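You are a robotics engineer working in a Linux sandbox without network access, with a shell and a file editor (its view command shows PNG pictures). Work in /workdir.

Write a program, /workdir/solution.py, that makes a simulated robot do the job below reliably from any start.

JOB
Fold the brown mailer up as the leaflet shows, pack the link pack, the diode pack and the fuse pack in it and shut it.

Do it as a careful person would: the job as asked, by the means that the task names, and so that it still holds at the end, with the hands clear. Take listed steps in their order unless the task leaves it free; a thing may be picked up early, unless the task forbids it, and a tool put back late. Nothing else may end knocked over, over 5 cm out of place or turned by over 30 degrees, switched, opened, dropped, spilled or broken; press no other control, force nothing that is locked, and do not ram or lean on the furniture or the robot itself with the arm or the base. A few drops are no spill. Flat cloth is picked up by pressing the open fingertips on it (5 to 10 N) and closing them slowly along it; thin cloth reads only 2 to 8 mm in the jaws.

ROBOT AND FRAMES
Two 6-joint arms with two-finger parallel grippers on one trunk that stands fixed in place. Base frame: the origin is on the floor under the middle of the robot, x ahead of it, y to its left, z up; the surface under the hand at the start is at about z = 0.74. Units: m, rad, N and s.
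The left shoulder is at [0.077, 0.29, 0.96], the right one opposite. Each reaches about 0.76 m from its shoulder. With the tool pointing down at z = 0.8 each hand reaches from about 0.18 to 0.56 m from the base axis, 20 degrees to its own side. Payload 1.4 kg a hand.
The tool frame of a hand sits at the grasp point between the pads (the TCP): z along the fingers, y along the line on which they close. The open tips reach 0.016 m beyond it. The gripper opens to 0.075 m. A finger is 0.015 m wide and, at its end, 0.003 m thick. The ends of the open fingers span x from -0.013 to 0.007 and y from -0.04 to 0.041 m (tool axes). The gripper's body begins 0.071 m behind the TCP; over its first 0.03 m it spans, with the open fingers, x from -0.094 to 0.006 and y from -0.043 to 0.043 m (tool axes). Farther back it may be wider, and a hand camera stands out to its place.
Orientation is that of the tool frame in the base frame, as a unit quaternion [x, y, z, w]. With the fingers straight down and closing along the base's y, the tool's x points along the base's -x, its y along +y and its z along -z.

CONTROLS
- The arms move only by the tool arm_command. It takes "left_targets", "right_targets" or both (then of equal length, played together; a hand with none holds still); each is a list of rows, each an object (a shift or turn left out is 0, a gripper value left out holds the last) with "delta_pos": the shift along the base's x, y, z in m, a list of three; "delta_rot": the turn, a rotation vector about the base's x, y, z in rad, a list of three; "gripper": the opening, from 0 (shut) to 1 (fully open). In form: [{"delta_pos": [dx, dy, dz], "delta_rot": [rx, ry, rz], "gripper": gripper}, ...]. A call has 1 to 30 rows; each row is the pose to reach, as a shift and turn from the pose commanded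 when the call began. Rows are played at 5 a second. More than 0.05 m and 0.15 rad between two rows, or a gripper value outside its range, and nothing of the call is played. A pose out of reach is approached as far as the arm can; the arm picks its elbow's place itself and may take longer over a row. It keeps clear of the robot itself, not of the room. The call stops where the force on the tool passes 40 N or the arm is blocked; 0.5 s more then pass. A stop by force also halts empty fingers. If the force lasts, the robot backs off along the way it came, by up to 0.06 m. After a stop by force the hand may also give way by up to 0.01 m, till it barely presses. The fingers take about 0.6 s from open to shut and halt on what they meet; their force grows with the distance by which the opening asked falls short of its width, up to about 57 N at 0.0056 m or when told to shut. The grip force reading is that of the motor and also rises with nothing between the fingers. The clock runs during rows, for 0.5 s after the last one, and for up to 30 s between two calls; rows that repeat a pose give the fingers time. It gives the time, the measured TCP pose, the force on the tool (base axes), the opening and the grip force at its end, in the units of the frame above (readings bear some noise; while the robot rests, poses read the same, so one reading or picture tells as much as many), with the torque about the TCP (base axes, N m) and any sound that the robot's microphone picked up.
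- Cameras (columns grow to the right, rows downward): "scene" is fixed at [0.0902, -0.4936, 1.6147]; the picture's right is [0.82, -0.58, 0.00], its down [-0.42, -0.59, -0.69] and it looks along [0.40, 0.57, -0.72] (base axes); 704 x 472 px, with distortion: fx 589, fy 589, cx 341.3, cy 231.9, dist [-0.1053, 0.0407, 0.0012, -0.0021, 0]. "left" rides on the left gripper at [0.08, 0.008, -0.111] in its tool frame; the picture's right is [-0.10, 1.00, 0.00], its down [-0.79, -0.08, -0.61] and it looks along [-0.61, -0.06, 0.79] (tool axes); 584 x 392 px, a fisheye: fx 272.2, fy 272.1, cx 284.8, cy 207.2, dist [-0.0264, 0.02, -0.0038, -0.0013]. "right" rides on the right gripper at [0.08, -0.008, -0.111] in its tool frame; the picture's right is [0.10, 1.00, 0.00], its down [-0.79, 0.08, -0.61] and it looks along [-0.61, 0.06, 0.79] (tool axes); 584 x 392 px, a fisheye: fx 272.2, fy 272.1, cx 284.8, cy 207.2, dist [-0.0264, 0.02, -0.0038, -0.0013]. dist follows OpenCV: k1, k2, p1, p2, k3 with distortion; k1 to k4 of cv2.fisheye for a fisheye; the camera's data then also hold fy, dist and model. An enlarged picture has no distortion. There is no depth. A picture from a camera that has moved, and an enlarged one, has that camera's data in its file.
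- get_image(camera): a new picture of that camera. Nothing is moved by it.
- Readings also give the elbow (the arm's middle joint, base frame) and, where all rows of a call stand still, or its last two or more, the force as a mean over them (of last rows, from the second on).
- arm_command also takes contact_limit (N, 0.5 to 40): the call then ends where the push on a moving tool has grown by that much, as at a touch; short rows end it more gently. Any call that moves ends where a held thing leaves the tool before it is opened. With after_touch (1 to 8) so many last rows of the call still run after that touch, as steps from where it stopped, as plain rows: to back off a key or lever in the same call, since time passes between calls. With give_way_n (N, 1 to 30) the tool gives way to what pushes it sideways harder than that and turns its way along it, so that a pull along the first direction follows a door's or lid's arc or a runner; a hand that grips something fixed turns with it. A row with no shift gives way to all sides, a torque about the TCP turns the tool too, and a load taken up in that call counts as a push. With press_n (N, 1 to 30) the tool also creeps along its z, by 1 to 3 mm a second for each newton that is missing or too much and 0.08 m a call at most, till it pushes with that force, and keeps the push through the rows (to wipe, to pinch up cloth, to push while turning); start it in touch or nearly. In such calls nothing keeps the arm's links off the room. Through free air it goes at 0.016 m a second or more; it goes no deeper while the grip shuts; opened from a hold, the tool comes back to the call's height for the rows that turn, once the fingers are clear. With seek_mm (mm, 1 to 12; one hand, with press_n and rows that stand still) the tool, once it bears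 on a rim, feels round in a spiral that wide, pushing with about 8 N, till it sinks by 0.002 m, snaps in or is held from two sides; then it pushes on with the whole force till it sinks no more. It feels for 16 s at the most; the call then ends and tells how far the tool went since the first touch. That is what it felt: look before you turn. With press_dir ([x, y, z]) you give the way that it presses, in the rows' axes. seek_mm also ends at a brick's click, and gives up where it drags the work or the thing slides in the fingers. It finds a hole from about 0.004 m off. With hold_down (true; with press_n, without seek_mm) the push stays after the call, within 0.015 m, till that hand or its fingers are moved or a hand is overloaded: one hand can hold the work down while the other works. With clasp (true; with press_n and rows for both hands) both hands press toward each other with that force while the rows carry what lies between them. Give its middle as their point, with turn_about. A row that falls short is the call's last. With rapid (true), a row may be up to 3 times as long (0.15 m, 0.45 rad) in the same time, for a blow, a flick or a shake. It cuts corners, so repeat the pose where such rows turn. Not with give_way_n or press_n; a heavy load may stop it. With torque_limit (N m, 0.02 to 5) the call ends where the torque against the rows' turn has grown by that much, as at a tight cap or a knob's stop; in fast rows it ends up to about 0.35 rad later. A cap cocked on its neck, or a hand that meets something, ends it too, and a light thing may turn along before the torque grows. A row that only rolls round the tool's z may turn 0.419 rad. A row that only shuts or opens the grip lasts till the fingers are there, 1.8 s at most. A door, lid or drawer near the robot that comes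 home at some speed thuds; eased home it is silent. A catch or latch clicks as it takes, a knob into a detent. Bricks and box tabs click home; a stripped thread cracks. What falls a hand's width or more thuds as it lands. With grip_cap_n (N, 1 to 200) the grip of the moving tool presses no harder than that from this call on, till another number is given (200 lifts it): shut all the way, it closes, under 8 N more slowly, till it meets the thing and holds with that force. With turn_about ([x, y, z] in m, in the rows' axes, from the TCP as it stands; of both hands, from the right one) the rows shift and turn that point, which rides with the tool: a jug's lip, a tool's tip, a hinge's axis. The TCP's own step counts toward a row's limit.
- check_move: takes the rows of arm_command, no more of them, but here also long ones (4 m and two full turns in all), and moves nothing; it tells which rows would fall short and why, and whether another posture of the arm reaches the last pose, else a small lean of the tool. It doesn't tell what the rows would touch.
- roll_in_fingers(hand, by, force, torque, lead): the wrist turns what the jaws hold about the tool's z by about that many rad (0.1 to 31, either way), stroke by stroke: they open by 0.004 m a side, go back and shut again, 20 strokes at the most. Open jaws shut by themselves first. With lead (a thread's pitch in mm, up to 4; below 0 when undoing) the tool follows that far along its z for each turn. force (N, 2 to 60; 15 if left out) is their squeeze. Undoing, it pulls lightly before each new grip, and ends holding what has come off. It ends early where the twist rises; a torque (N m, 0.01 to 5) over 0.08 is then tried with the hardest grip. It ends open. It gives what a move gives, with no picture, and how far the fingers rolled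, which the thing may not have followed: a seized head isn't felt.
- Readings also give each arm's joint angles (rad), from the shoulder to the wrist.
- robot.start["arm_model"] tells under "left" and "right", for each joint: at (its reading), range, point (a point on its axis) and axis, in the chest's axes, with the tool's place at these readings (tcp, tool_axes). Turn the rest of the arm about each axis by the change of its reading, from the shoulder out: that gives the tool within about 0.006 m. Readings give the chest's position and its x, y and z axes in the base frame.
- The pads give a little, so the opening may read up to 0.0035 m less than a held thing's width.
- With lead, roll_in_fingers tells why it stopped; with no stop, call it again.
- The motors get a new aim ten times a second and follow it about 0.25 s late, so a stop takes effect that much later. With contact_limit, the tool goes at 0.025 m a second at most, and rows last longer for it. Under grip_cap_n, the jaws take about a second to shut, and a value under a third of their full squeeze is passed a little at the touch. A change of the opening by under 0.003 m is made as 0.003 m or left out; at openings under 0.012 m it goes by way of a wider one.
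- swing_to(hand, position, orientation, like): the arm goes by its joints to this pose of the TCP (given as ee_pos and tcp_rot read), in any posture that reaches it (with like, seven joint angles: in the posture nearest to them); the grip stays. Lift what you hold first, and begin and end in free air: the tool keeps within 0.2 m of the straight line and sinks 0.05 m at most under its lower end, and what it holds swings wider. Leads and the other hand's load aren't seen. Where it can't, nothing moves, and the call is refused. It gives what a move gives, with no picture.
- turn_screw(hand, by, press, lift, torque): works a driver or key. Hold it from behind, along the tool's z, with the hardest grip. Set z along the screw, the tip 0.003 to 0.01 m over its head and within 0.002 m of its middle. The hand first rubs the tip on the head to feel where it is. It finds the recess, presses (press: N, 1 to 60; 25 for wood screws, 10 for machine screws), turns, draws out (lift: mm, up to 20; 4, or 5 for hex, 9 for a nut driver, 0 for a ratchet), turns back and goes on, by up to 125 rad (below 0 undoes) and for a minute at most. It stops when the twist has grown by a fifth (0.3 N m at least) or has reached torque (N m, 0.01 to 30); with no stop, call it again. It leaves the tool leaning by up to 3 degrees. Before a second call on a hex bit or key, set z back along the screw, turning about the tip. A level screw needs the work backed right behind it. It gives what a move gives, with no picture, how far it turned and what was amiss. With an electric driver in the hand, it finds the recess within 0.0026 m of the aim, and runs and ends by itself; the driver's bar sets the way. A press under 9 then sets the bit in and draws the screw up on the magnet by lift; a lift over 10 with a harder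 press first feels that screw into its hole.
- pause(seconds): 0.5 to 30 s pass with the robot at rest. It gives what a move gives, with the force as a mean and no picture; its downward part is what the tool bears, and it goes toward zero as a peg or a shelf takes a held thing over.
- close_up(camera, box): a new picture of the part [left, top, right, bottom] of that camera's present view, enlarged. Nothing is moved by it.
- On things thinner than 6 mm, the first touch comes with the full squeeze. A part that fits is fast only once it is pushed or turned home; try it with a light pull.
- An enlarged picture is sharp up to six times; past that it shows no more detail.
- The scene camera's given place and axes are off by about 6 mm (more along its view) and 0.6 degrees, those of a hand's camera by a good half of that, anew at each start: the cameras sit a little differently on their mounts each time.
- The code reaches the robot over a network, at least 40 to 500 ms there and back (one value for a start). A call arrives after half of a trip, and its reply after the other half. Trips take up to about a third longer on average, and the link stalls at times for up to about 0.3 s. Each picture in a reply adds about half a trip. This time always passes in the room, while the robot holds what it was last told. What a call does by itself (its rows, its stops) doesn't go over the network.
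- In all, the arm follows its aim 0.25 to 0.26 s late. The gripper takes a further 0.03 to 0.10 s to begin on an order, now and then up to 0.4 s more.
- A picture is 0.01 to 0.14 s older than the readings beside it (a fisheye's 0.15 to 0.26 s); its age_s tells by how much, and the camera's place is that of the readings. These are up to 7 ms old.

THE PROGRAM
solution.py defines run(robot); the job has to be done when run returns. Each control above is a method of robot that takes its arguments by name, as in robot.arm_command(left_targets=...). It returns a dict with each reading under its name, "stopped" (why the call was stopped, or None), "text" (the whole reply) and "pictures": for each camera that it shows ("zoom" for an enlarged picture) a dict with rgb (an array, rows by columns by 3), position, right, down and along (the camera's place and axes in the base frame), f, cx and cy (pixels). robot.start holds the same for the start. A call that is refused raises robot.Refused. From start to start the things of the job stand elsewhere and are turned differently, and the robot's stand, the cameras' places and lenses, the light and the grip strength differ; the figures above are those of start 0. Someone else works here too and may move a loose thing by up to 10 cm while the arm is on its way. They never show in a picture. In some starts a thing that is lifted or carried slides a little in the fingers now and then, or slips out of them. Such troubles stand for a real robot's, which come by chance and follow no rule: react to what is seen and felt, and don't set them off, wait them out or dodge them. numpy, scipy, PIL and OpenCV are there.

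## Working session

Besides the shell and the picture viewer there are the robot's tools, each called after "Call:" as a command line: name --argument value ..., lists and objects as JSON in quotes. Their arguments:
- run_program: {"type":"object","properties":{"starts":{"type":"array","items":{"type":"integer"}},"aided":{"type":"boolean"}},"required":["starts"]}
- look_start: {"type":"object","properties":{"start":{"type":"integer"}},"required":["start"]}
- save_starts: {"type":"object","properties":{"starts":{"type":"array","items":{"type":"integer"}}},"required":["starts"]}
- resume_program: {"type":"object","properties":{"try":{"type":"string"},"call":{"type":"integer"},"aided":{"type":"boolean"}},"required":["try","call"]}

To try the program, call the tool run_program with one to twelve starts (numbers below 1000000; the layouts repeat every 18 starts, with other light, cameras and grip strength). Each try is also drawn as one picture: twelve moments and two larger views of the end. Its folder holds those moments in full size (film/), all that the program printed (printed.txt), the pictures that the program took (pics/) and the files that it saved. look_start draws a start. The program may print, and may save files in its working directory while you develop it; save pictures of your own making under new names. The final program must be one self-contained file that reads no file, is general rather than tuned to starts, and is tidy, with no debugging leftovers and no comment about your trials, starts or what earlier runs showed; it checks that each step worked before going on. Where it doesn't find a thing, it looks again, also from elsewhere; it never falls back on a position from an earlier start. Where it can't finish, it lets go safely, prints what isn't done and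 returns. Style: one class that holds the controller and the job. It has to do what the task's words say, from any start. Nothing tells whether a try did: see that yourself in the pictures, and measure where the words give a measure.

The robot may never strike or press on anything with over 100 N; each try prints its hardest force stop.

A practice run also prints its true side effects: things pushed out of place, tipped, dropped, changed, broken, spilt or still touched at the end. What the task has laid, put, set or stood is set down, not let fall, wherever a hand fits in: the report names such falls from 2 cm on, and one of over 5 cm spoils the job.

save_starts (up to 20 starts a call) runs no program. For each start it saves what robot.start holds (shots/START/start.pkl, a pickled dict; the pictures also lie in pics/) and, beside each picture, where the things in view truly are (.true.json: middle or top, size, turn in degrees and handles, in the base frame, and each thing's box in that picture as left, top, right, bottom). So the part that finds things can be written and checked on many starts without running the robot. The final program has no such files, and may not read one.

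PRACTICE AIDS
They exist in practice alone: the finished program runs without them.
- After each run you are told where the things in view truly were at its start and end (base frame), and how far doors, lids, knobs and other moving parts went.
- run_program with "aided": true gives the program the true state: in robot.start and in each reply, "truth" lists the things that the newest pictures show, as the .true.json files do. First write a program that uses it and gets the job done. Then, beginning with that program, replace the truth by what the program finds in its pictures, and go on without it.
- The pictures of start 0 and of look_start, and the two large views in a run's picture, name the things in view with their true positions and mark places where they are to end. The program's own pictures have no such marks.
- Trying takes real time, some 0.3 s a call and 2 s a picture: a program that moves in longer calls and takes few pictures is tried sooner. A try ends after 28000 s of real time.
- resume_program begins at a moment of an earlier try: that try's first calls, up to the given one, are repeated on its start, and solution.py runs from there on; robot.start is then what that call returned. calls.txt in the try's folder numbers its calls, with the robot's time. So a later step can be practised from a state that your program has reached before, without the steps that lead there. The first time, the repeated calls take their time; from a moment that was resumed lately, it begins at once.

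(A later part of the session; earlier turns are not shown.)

```bash
cd /workdir; ls; ls dev; cat dev/e12.py
```

```text
__pycache__
dev
geo.py
pics
runs
shots
solution.py
start0
an1.py
an2.py
b.sh
cal0.py
cal_0.py
cal_4.py
core.py
dry.py
e1.py
e10.py
e11.py
e12.py
e13.py
e2.py
e3.py
e4.py
e5.py
e6.py
e7.py
e8.py
e9.py
flat.py
lib.py
mont.py
r.py
rect.py
shape.py
st.py
def main(robot):
    s=begin(robot); Y=-.045
    s.B=s.B@pose([.012,-.005,0])
    G=lambda a,h=.02,ty=8:pose([-.0565,Y,.0015],ry(a-90))@hand([0,0,h],90,0,ty)
    def grab(cur):
        s.move(right=(G(cur),1),hold=1); s.move(right=(G(cur),0),hold=4,grip_cap_n=200)
    def free(top):
        cur=max(78,.64*top-9.5)
        s.move(right=[(G(a),0,[0,0,0]) for a in np.linspace(top,cur,4)],hold=0)
        s.move(right=(G(cur),1),hold=3); s.tell(f'rest',['right']); return cur
    cur=78
    for top in [110,135]:
        grab(cur)
        s.move(right=[(G(a),0,[0,0,-10]) for a in np.linspace(cur,top,4)],hold=3); s.tell(f'top{top}',['right']); print(s.r['right_wrist_torque'])
        cur=free(top)
    grab(cur)
    s.move(right=[(G(a),0,[0,0,-10]) for a in np.linspace(cur,135,4)],hold=3); s.tell(f'again',['right'])
    L=lambda a,h=.052,d=0:hand(ap(pose([-.0565,0,.0015],ry(a-90)),[-.002-d,.088,h]),-90,0,-30)
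    s.jump('left',L(135,d=.05)); s.move(left=[(L(135,d=.02),0)]*3+[(L(135),0,[0,0,-8])],hold=2); s.tell('left on',['left'])
    s.move(right=(G(135),.3,[0,0,0]),hold=2); s.move(right=[(G(135,.09),.3),(hand([-.03,-.12,.14],90,0,10),1)],hold=0); s.tell('alone',['left'])
    for a in [145,155]: s.move(left=(L(a),0,[0,0,-10]),step=.004,hold=2); s.tell(f'press{a}',['left']); print(s.r['left_contact_force'])
    s.move(left=[(L(a),0,[0,0,0]) for a in [150,135,120,105,90,75]],step=.006,hold=2); s.tell(f'rest',['left'])
    s.take(robot.pause(seconds=15)); s.tell('wait',['left'])
```

```bash
cd /workdir; cat dev/lib.py; cat dev/core.py; cat dev/shape.py; cat dev/cal_4.py; cat dev/b.sh; cat dev/r.py
```

```text
import pickle, time
import numpy as np, cv2
from PIL import Image
from scipy.spatial.transform import Rotation as Rot
np.set_printoptions(precision=4, suppress=True, linewidth=200)
D = np.pi / 180
def rv(v): return Rot.from_rotvec(v).as_matrix()
def rx(a): return rv([a * D, 0, 0])
def ry(a): return rv([0, a * D, 0])
def rz(a): return rv([0, 0, a * D])
def log(R): return Rot.from_matrix(R).as_rotvec()
DOWN = np.diag([-1., 1, -1])
def pose(p, R=np.eye(3)):
    T = np.eye(4); T[:3, :3] = R; T[:3, 3] = p; return T
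def inv(T): return pose(-T[:3, :3].T @ T[:3, 3], T[:3, :3].T)
def ap(T, P): return np.asarray(P, float) @ T[:3, :3].T + T[:3, 3]
def blend(A, B, s):
    return pose(A[:3, 3] + s * (B[:3, 3] - A[:3, 3]), rv(s * log(B[:3, :3] @ A[:3, :3].T)) @ A[:3, :3])
HANDS = ('left', 'right')
Q0 = np.array([0, 0, np.pi / 2, np.pi / 2, np.pi / 2, 0])
LO = np.array([-2.583, -1.5359, .0349, -1.5359, .0349, -2.0595]); HI = np.array([3.019, 2.0595, 3.0543, 1.5359, 3.1067, 2.0595])
def chain(h):
    s = 1 if h == 'left' else -1
    P = np.array([[.06, 0, -.0409], [.08, 0, 0], [.08, 0, .264], [.325, 0, .324], [.3645, 0, .25], [.325, 0, .2146], [.281, 0, .0837]]) + [0, .3 * s, .96]
    A = np.array([[0, 0, -s], [0, 1, 0], [0, 1, 0], [0, 1, 0], [s, 0, 0], [0, 0, s]], float)
    return P, A
def rod(a, t):
    K = np.array([[0, -a[2], a[1]], [a[2], 0, -a[0]], [-a[1], a[0], 0]])
    return np.eye(3) + np.sin(t) * K + (1 - np.cos(t)) * K @ K
def fk(h, q, full=False):
    P, A = chain(h); R = DOWN.copy()
    for i in range(6):
        M = rod(A[i], q[i] - Q0[i])
        P[i + 1:] = (P[i + 1:] - P[i]) @ M.T + P[i]; A[i + 1:] = A[i + 1:] @ M.T; R = M @ R
    T = pose(P[6], R)
    return (T, P, A) if full else T
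def jac(P, A): return np.vstack([np.cross(A, P[6] - P[:6]).T, A.T])
def ik(h, T, q=None):
    s = 1 if h == 'left' else -1
    w = ap(T, [-.044, 0, -.1663]) - [.06, .3 * s, .96]; az = np.arctan2(w[1], w[0])
    M = rod([0, 0, 1], -az) @ T[:3, :3] @ DOWN; phi = np.arctan2(M[0, 2], M[2, 2])
    r, z = np.hypot(w[0], w[1]) + .074 * np.sin(phi) - .02, w[2] + .074 * np.cos(phi); a, b = .264, np.hypot(.245, .06)
    c = (r * r + z * z - a * a - b * b) / (2 * a * b); e = np.arccos(np.clip(c, -1, 1))
    q2 = np.arctan2(r, z) - np.arctan2(b * np.sin(e), a + b * np.cos(e)); q3 = e + np.arctan2(.06, .245)
    q = np.array([-s * az, q2, q3, phi - q2 - q3 + np.pi, np.pi / 2 - s * np.arcsin(np.clip(M[1, 2], -1, 1)), s * np.arctan2(M[1, 0], M[1, 1])])
    return np.clip(q, LO, HI), max((LO - q).max(), (q - HI).max(), c - 1)
def campose(p): return pose(p['position'], Rot.from_matrix(np.array([p['right'], p['down'], p['along']]).T).as_matrix())
def project(p, P, C=None):
    C = campose(p) if C is None else C
    X = ap(inv(C), P); x = X[..., :2] / X[..., 2:]
    m = p.get('model'); r2 = (x ** 2).sum(-1, keepdims=True)
    if m == 'fisheye':
        k = p['dist']; rho = np.linalg.norm(X[..., :2], axis=-1, keepdims=True) + 1e-12; t = np.arctan2(rho, X[..., 2:])
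        x = X[..., :2] / rho * t * (1 + k[0] * t ** 2 + k[1] * t ** 4 + k[2] * t ** 6 + k[3] * t ** 8)
    elif m == 'radial':
        k1, k2, p1, p2, k3 = p['dist']; a, b = x[..., :1], x[..., 1:]
        x = x * (1 + k1 * r2 + k2 * r2 ** 2 + k3 * r2 ** 3) + np.concatenate([2 * p1 * a * b + p2 * (r2 + 2 * a * a), p1 * (r2 + 2 * b * b) + 2 * p2 * a * b], -1)
    return x * [p['f'], p.get('fy', p['f'])] + [p['cx'], p['cy']]
class Base:
    def __init__(s, robot):
        s.robot = robot; s.r = robot.start; s.T = {}; s.n = 0; s.log = []; s.truth = {}
        s.take(robot.start)
        s.cmd = {h: s.T[h].copy() for h in HANDS}
        s.grip = {h: min(1, s.r[h + '_grip_width'] / .075) for h in HANDS}
    def take(s, r):
        if 'left_ee_pos' in r:
            s.r = r
            for h in HANDS: s.T[h] = pose(r[h + '_ee_pos'], Rot.from_quat(r[h + '_tcp_rot']).as_matrix())
        for t in r.get('truth', []): s.truth[t['name'].replace('brown mailer ', '')] = t
        s.seen = [t['name'].replace('brown mailer ', '') for t in r.get('truth', [])]
        s.last = r
        return r
    def note(s, tag=''):
        s.log.append(dict(tag=tag, cmd={h: s.cmd[h].copy() for h in HANDS}, read={k: v for k, v in s.r.items() if k not in ('pictures', 'truth', 'text', 'arm_model')}, truth=dict(s.truth), seen=list(s.seen)))
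    def save(s): pickle.dump(s.log, open('log.pkl', 'wb'))
    def q(s, h): return np.delete(s.r[h + '_joint angles'], 2)
    def swing(s, h, T):
        q, e = ik(h, T)
        r = s.take(s.robot.swing_to(hand=h, position=T[:3, 3].tolist(), orientation=Rot.from_matrix(T[:3, :3]).as_quat().tolist(), like=np.insert(q, 2, 0).tolist()))
        s.cmd[h] = T.copy(); return r
    def go(s, left=None, right=None, step=.03, turn=.12, hold=0, **kw):
        """keys: list of pose or (pose, grip); both lists the same length"""
        keys = {h: k for h, k in zip(HANDS, (left, right)) if k is not None}
        keys = {h: (k if isinstance(k, list) else [k]) for h, k in keys.items()}
        keys = {h: [x if isinstance(x, tuple) else (x, None) for x in k] for h, k in keys.items()}
        rows = {h: [] for h in keys}; cur = {h: s.cmd[h] for h in keys}
        for i in range(len(next(iter(keys.values())))):
            n = 1
            for h in keys:
                B = keys[h][i][0]
                n = max(n, int(np.ceil(np.linalg.norm(B[:3, 3] - cur[h][:3, 3]) / step)), int(np.ceil(np.linalg.norm(log(B[:3, :3] @ cur[h][:3, :3].T)) / turn)))
            for h in keys:
                B, g = keys[h][i]
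                rows[h] += [(blend(cur[h], B, (j + 1) / n), g) for j in range(n)]; cur[h] = B
        for h in keys: rows[h] += [rows[h][-1]] * hold
        N = len(next(iter(rows.values())))
        for a in range(0, N, 30):
            args = {}
            for h in keys:
                C = s.cmd[h]; L = []
                for T, g in rows[h][a:a + 30]:
                    row = dict(delta_pos=(T[:3, 3] - C[:3, 3]).tolist(), delta_rot=log(T[:3, :3] @ C[:3, :3].T).tolist())
                    if g is not None: row['gripper'] = float(g); s.grip[h] = g
                    L.append(row)
                args[h + '_targets'] = L
            r = s.take(s.robot.arm_command(**args, **kw))
            for h in keys: s.cmd[h] = rows[h][a:a + 30][-1][0]
            if any('out of reach' in k for k in r): r['stopped'] = 'SHORT ' + str([v for k, v in r.items() if 'out of reach' in k])
            if r['stopped']:
                print('STOPPED', r['stopped'])
                for h in HANDS: s.cmd[h] = s.T[h].copy()
                break
        return r
    def pic(s, cam, name=None, box=None):
        r = s.take(s.robot.close_up(camera=cam, box=[int(b) for b in box]) if box is not None else s.robot.get_image(camera=cam))
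        p = r['pictures']['zoom' if box is not None else cam]
        if name:
            Image.fromarray(p['rgb']).save(name + '.png')
            pickle.dump(dict(p, read={k: v for k, v in s.r.items() if k not in ('pictures', 'truth')}, truth=r.get('truth'), cmd=s.cmd), open(name + '.pkl', 'wb'))
        return p
    def zoom(s, P, half, name=None):
        sc = s.scene
        c = project(sc, np.array(P)); w = half * sc['f'] / np.linalg.norm(np.array(P) - sc['position'])
        return s.pic('scene', name, [max(0, c[0] - w * 1.45), max(0, c[1] - w), min(703, c[0] + w * 1.45), min(471, c[1] + w)])
    def show(s, tag='', hands=HANDS):
        for h in hands:
            E = s.T[h][:3, 3] - s.cmd[h][:3, 3]
            print(f"{tag} t={s.r['t']} {h[0]} p={s.T[h][:3,3]} err={np.round(E*1000,1)} rerr={np.round(log(s.T[h][:3,:3]@s.cmd[h][:3,:3].T)/D,1)} F={s.r[h+'_contact_force']} w={s.r[h+'_grip_width']}")
    def angles(s, tag=''):
        print(tag, {''.join(w[0] for w in n.split()) if ' ' in n else n: t['now'] for n, t in s.truth.items() if 'now' in t and n in s.seen}, [s.truth['brown mailer'][k] for k in ('centre', 'yaw', 'tilt')])
    def boxpose(s):
        m = s.truth['brown mailer']; return pose([m['centre'][0], m['centre'][1], .74], rz(m['yaw'] + 90))
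DEAD = np.array([.006, .028, .015, .014, .015, .014]); BIAS = np.array([0, .004, .002, .001, 0, 0])
LASH = np.array([.0033, .0012, 0, .002, .0014, .0008]); FLEX = np.array([0, .0009, .001, .008, .005, 0])
KP = np.array([80., 80, 80, 10, 10, 10])
TIP = np.array([.001, 0, .016])
def grav(T, P, A):
    m = [(1.2, (P[1] + P[2]) / 2, 2), (1.0, (P[2] + P[3]) / 2, 3), (.4, P[3], 3), (.4, P[4], 4), (.35, P[5], 5), (.5, ap(T, [-.044, 0, -.09]), 6)]
    return np.array([sum(-9.81 * w * (A[j, 0] * (c - P[j])[1] - A[j, 1] * (c - P[j])[0]) for w, c, n in m if n > j) for j in range(6)])
def hand(p, yaw=0, tx=0, ty=0, at=TIP):
    """tool pose with point `at` at p; fingers lean toward +X by tx and toward +Y by ty; camera towards 180+yaw"""
    R = rv(np.array([ty, -tx, 0]) * D) @ rz(yaw) @ DOWN
    return pose(np.array(p, float) - R @ at, R)
class Core(Base):
    def __init__(s, robot, state=None):
        Base.__init__(s, robot)
        s.off = {h: np.zeros(6) for h in HANDS}; s.qc = {h: s.q(h) for h in HANDS}
        s.aim = {h: s.T[h].copy() for h in HANDS}; s.qa = {h: s.q(h) for h in HANDS}; s.sg = {h: np.zeros(6) for h in HANDS}; s.push = {h: np.zeros(3) for h in HANDS}
        s.marks = {}
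        if state: s.__dict__.update(state)
        else: s.scene = {k: v for k, v in robot.start['pictures']['scene'].items() if k != 'rgb'}
    def take(s, r):
        if r is not s.robot.start: s.n += 1; open('text.txt', 'a').write(f'=== {s.n} {r.get("stopped")}\n' + r.get('text', '') + '\n')
        return Base.take(s, r)
    def snap(s):
        STATES[s.n] = pickle.dumps({k: v for k, v in s.__dict__.items() if k not in ('robot', 'last', 'log', 'r')} | {'r': {k: v for k, v in s.r.items() if k not in ('pictures', 'truth', 'text', 'arm_model')}})
    def mark(s, name=''): s.snap(); print('MARK', name, s.n)
    def qtrue(s, h):
        q = s.q(h); return q + s.off[h] + FLEX * grav(*fk(h, q, True)) - LASH * np.tanh((s.qc[h] - q) / .004)
    def true(s, h): return fk(h, s.qtrue(h))
    def tip(s, h, at=TIP): return ap(inv(s.B) @ s.true(h), at)
    def load(s, h):
        q = s.q(h); T, P, A = fk(h, q, True); e = s.qc[h] - q + BIAS
        tau = KP * np.sign(e) * np.maximum(0, np.abs(e) - DEAD); J = np.cross(A, ap(T, TIP) - P[:6])
        w = 1 / (KP * DEAD)
        return s.B[:3, :3].T @ np.linalg.lstsq(J * w[:, None], tau * w, rcond=None)[0]
    def jump(s, h, T):
        T = s.B @ T; q, e = ik(h, T); assert e < 1e-3, ('unreachable', h, q, e)
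        s.qc[h] = q - s.off[h] - FLEX * grav(*fk(h, q, True)); s.swing(h, fk(h, s.qc[h]))
        s.qa[h] = s.qtrue(h); s.aim[h] = fk(h, s.qa[h]); s.sg[h] = np.zeros(6); s.push[h] = np.zeros(3)
    def move(s, left=None, right=None, step=.012, turn=.08, hold=1, **kw):
        keys = {h: k if isinstance(k, list) else [k] for h, k in zip(HANDS, (left, right)) if k is not None}
        keys = {h: [(tuple(x) + (None, None))[:3] if isinstance(x, tuple) else (x, None, None) for x in k] for h, k in keys.items()}
        rows = {h: [] for h in keys}
        for i in range(len(next(iter(keys.values())))):
            goal = {h: s.B @ keys[h][i][0] for h in keys}
            n = max(max(int(np.ceil(np.linalg.norm(goal[h][:3, 3] - s.aim[h][:3, 3]) / step)), int(np.ceil(np.linalg.norm(log(goal[h][:3, :3] @ s.aim[h][:3, :3].T)) / turn)), 1) for h in keys)
            n = max([n] + [int(np.ceil(np.linalg.norm(s.B[:3, :3] @ np.array(keys[h][i][2], float) - s.push[h]) / 4)) for h in keys if keys[h][i][2] is not None])
            for h in keys:
                _, g, f = keys[h][i]; f = s.push[h] if f is None else s.B[:3, :3] @ np.array(f, float)
                for j in range(n):
                    u = (j + 1) / n
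                    T = blend(pose(ap(s.aim[h], TIP), s.aim[h][:3, :3]), pose(ap(goal[h], TIP), goal[h][:3, :3]), u) @ pose(-TIP)
                    q, e = ik(h, T, s.qa[h]); F, P, A = fk(h, q, True)
                    assert e < 0, ('IK short', h, round(e, 4), q, ap(inv(s.B) @ T, TIP))
                    s.sg[h] = np.clip(s.sg[h] + (q - s.qa[h]) / .002, -1, 1); s.qa[h] = q
                    tau = np.cross(A, ap(F, TIP) - P[:6]) @ (s.push[h] + u * (f - s.push[h]))
                    qc = np.clip(q - s.off[h] - FLEX * grav(F, P, A) + (DEAD + LASH) * s.sg[h] - BIAS + tau / KP, LO + .01, HI - .01)
                    rows[h].append((fk(h, qc), g)); s.qc[h] = qc
                s.aim[h] = goal[h]; s.push[h] = f
        r = s.go(**rows, step=.049, turn=.149, hold=hold, **kw)
        if r['stopped']:
            for h in HANDS: s.qc[h] = s.q(h); s.qa[h] = s.qtrue(h); s.aim[h] = s.true(h); s.push[h] = np.zeros(3)
        s.snap()
        if r['stopped'] and 'contact_limit' not in kw: s.tell('STOP'); raise SystemExit
        return r
    def tell(s, tag='', hands=HANDS, parts=None):
        s.snap(); out = f"#{s.n} {tag:8s}"
        for h in hands:
            out += f" {h[0]} tip={np.round(s.tip(h)*1000,1)} e={np.round((s.tip(h)-ap(inv(s.B)@s.aim[h],TIP))*1000,1)} F={np.round(s.load(h),1)} w={s.r[h+'_grip_width']*1000:.1f},{s.r[h+'_finger_force']}"
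        m = s.truth.get('brown mailer')
        if m:
            X = inv(s.B) @ s.boxpose()
            out += f" box={np.round(X[:2,3]*1000).astype(int)},{log(X[:3,:3])[2]/D:.0f},t{m['tilt']}"
        out += ' ' + ' '.join(f"{''.join(w[0] for w in n.split()) if ' ' in n else n}={t['now']:.0f}" for n, t in s.truth.items() if 'now' in t and n in s.seen and abs(t['now']) > .5)
        print(' '.join(out.split()).replace('[ ', '['))
    def shot(s, name, p=(0, 0, .03), half=.11): return s.zoom(ap(s.B, p), half, name)
STATES = {}
def run(robot):
    try: main(robot)
    except SystemExit: pass
    finally: pickle.dump(STATES, open('states.pkl', 'wb'))
def _m(p): return [(x, -y) for x, y in p[::-1]]
def _sym(p): return p + _m(p)
_ear = [(59.5, 100), (119, 100), (117.5, 126), (103, 152.5), (64, 152.5), (59.5, 148)]
_wing = [(123, 92), (223, 92), (204, 147), (168, 147), (145, 131), (130, 115), (124, 100)]
PANELS = {'floor': (None, None, None, _sym([(56.5, 103), (-56.5, 103)])),
          'fw': ('floor', (-56.5, 0), (0, 1), _sym([(-56.5, 100), (-121.5, 100)])),
          'bw': ('floor', (56.5, 0), (0, -1), _sym([(121.8, 100), (56.5, 100)])),
          'lid': ('bw', (121.8, 0), (0, -1), _sym([(230.5, 92), (121.8, 92)])),
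          'tuck': ('lid', (230.5, 0), (0, -1), _sym([(288.5, 67.5), (285.8, 77.5), (278.5, 84.8), (268.5, 87.5), (230.5, 87.5)]))}
for _s, _k in ((1, 'l'), (-1, 'r')):
    _f = (lambda p: p) if _s > 0 else _m
    PANELS[_k + 'fe'] = ('fw', (0, 100 * _s), (_s, 0), _f([(-x, y) for x, y in _ear[::-1]]))
    PANELS[_k + 'be'] = ('bw', (0, 100 * _s), (_s, 0), _f(_ear))
    PANELS[_k + 'ow'] = ('floor', (0, 103.2 * _s), (_s, 0), _f([(-57.5, 103.2), (57.5, 103.2), (57.5, 168.3), (-57.5, 168.3)]))
    PANELS[_k + 'wt'] = (_k + 'ow', (0, 168.3 * _s), (_s, 0), _f([(-54, 168.3), (54, 168.3), (54, 175), (-54, 175)]))
    PANELS[_k + 'iw'] = (_k + 'wt', (0, 175 * _s), (_s, 0), _f([(-54, 175), (54, 175), (51, 237.5), (-51, 237.5)]))
    PANELS[_k + 'lw'] = ('lid', (0, 92 * _s), (_s, 0), _f(_wing))
def frames(ang):
    F = {}
    for n, (par, piv, ax, poly) in PANELS.items():
        if par is None: F[n] = np.eye(4); continue
        c = np.array([piv[0], piv[1], 1.5]) / 1000; R = rod([*ax, 0], ang.get(n, 0) * D)
        F[n] = F[par] @ pose(c - R @ c, R)
    return F
def corners(n, z=1.5): return np.array([(x, y, z) for x, y in PANELS[n][3]]) / 1000
def on(ang, n, x, y, z=1.5): return ap(frames(ang)[n], np.array([x, y, z]) / 1000)
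def begin(robot):
    s=Core(robot)
    s.B=s.boxpose()@pose([-.0022,.0014,0],rv([0,0,.0129]))
    s.off={'left':np.array([-0.0091,0.0033,-0.016,0.0196,0.0032,-0.0947]),'right':np.array([0.0321,-0.006,-0.009,-0.0191,0.0542,-0.0242])}
    return s
#!/bin/bash
cat /workdir/dev/lib.py "$@" > /workdir/solution.py; python3 -m py_compile /workdir/solution.py
#!/usr/bin/env python3
"""r.py RUN MARK files... : build a solution.py that resumes from a marked state"""
import sys,pickle,base64,zlib,glob
if sys.argv[2].isdigit(): f=glob.glob(f'/workdir/runs/{sys.argv[1]}*/states.pkl')[0]; raw=pickle.load(open(f,'rb'))[int(sys.argv[2])]
else: f=glob.glob(f'/workdir/runs/{sys.argv[1]}*/state_{sys.argv[2]}.pkl')[0]; raw=open(f,'rb').read()
st=pickle.loads(raw)
src=''.join(open('/workdir/dev/'+x).read() for x in ['lib.py','core.py','shape.py'])
src+=f"import base64,zlib\nSTATE=pickle.loads(zlib.decompress(base64.b64decode({base64.b64encode(zlib.compress(raw))!r})))\ndef begin(robot): return Core(robot,STATE)\n"
src+=''.join(open(x).read() for x in sys.argv[3:])
open('/workdir/solution.py','w').write(src); print('try',f.split('/')[-2],'call',st['n'])
```

Call:
resume_program --try "016_start4" --call 23 --aided true

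```text
start 4: the program ran to its end; ended at 110 s after 21 calls; force stops 0; side effects: none; picture: runs/019_start4/film.png
truly, at the start (base frame, m): brown mailer middle [0.346, 0.033, 0.741], turned -117.0 degrees; link pack middle [0.377, -0.234, 0.748], turned -134.0 degrees; brown mailer inside top [0.349, 0.031, 0.743], turned -117.0 degrees; diode pack middle [0.509, -0.245, 0.748], turned 23.0 degrees; fuse pack middle [0.454, 0.343, 0.748], turned 64.0 degrees; brown mailer right outer wall middle [0.284, -0.088, 0.741], turned to -0.0 degrees (shut 90.0, open 0.0); brown mailer right wall top middle [0.267, -0.12, 0.741], turned to 0.0 degrees (shut 90.0, open 0.0); brown mailer right back ear middle [0.367, -0.118, 0.741], turned to 0.0 degrees (shut 90.0, open 0.0); brown mailer right inner wall middle [0.251, -0.152, 0.741], turned to 0.0 degrees (shut 90.0, open 0.0); brown mailer left front ear middle [0.324, 0.184, 0.741], turned to -0.0 degrees (shut 90.0, open 0.0); brown mailer right front ear middle [0.211, -0.039, 0.741], turned to -0.0 degrees (shut 90.0, open 0.0); brown mailer front wall middle [0.266, 0.073, 0.741], turned to 0.0 degrees (shut 90.0, open 0.0); brown mailer left outer wall middle [0.407, 0.154, 0.741], turned to -0.0 degrees (shut 90.0, open 0.0); brown mailer right lid wing middle [0.45, -0.151, 0.741], turned to 0.0 degrees (shut 90.0, open 0.0); brown mailer back wall middle [0.425, -0.008, 0.741], turned to -0.0 degrees (shut 90.0, open 0.0); brown mailer left wall top middle [0.424, 0.186, 0.741], turned to 0.0 degrees (shut 90.0, open 0.0)
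truly, at the end (base frame, m): brown mailer middle [0.399, 0.0, 0.742], turned -122.0 degrees; link pack middle [0.377, -0.234, 0.748], turned -134.0 degrees; brown mailer inside top [0.402, -0.002, 0.743], turned -122.0 degrees; diode pack middle [0.51, -0.251, 0.748], turned 25.0 degrees; fuse pack middle [0.454, 0.343, 0.748], turned 64.0 degrees; brown mailer left front ear middle [0.413, 0.139, 0.772], turned to 1.4 degrees (shut 90.0, open 0.0); brown mailer front wall middle [0.346, 0.033, 0.773], turned to 78.1 degrees (shut 90.0, open 0.0); brown mailer right front ear middle [0.279, -0.072, 0.772], turned to -0.1 degrees (shut 90.0, open 0.0); brown mailer left outer wall middle [0.471, 0.115, 0.742], turned to -0.0 degrees (shut 90.0, open 0.0); brown mailer left wall top middle [0.49, 0.145, 0.742], turned to 0.0 degrees (shut 90.0, open 0.0); brown mailer right outer wall middle [0.327, -0.115, 0.742], turned to 0.1 degrees (shut 90.0, open 0.0); brown mailer right wall top middle [0.307, -0.146, 0.742], turned to -0.1 degrees (shut 90.0, open 0.0); brown mailer left inner wall middle [0.509, 0.175, 0.742], turned to 0.0 degrees (shut 90.0, open 0.0); brown mailer right inner wall middle [0.289, -0.175, 0.742], turned to -0.1 degrees (shut 90.0, open 0.0); brown mailer right back ear middle [0.407, -0.153, 0.742], turned to 0.6 degrees (shut 90.0, open 0.0); brown mailer left back ear middle [0.54, 0.059, 0.742], turned to 0.2 degrees (shut 90.0, open 0.0)
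truly, parts that move: brown mailer right outer wall turns from 90 (shut) to 0 (open) degrees: -0 at the start, -0 to 0.7 on the way, 0.1 at the end; brown mailer right wall top turns from 90 (shut) to 0 (open) degrees: 0 at the start, -0.1 to 0 on the way, -0.1 at the end; brown mailer right back ear turns from 90 (shut) to 0 (open) degrees: 0 at the start, 0 to 0.6 on the way, 0.6 at the end; brown mailer right inner wall turns from 90 (shut) to 0 (open) degrees: 0 at the start, -0.1 to 0 on the way, -0.1 at the end; brown mailer left front ear turns from 90 (shut) to 0 (open) degrees: -0 at the start, -0 to 4 on the way, 1.4 at the end; brown mailer right front ear turns from 90 (shut) to 0 (open) degrees: -0 at the start, -0.1 to -0 on the way, -0.1 at the end; brown mailer front wall turns from 90 (shut) to 0 (open) degrees: 0 at the start, 0 to 134.1 on the way, 78.1 at the end; brown mailer left outer wall turns from 90 (shut) to 0 (open) degrees: -0 at the start, -0 to 0.3 on the way, -0 at the end
#26 top110 r tip=[-40.7 -44.5 23.5] e=[9. 0.5 3.2] F=[-0.7 0.3 -3.4] w=2.2,55.0 box=[11 -1],-1,t0 fw=107
[-0.51, -0.03, 0.13]
#28 rest r tip=[-62.3 -43.6 25.2] e=[-1.6 1.4 4.1] F=[0. -0. 0.1] w=74.9,0.0 box=[4 -1],-1,t0 fw=57
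#31 top135 r tip=[-28.8 -44.2 18.8] e=[13.5 0.8 3.2] F=[-0.2 1.3 -5.9] w=2.2,54.9 box=[11 -1],-2,t0 fw=133
[-0.26, 0.1, 0.28]
#33 rest r tip=[-61. -39.8 28.8] e=[-0.4 5.2 7.7] F=[0.1 -0. -0. ] w=74.6,0.2 box=[3 2],-1,t0 rbe=1 fw=71
#36 again r tip=[-33.3 -39.7 18.8] e=[9.1 5.3 3.2] F=[-0.1 0.1 -6.1] w=2.2,55.2 box=[8 2],-2,t0 rbe=1 fw=134
#38 left on l tip=[-35. 84.8 22.9] e=[-13.8 -3.2 -16.8] F=[0. 0. -0.2] w=0.0,42.4 box=[8 2],-2,t0 rbe=1 fw=134
#40 alone l tip=[-33.6 84.4 22.5] e=[-12.5 -3.6 -17.2] F=[0. 0. 0.] w=0.0,42.0 box=[42 -5],-1,t0 lfe=2 fw=91
#41 press145 l tip=[-35. 87.1 12.9] e=[-20. -0.9 -20.1] F=[0.2 0. -0.2] w=0.0,42.6 box=[43 -5],-1,t0 lfe=4 fw=94
[-5.8, 3.0, 2.7]
#42 press155 l tip=[-33.2 88.9 2.4] e=[-23. 0.9 -22.9] F=[0.3 0.2 0.8] w=0.0,42.8 box=[48 -5],-4,t0 lfe=3 fw=92
[-5.7, 1.6, 2.8]
#43 rest l tip=[-69.7 89. 54.7] e=[2.2 1. 3.5] F=[0.2 -0.2 -0.8] w=0.0,42.8 box=[52 -3],-6,t0 rbe=1 lfe=1 fw=78
#44 wait l tip=[-70.8 89.3 54.8] e=[1.1 1.3 3.6] F=[0.2 -0. -0.2] w=0.0,42.2 box=[52 -3],-6,t0 rbe=1 lfe=1 fw=78
```

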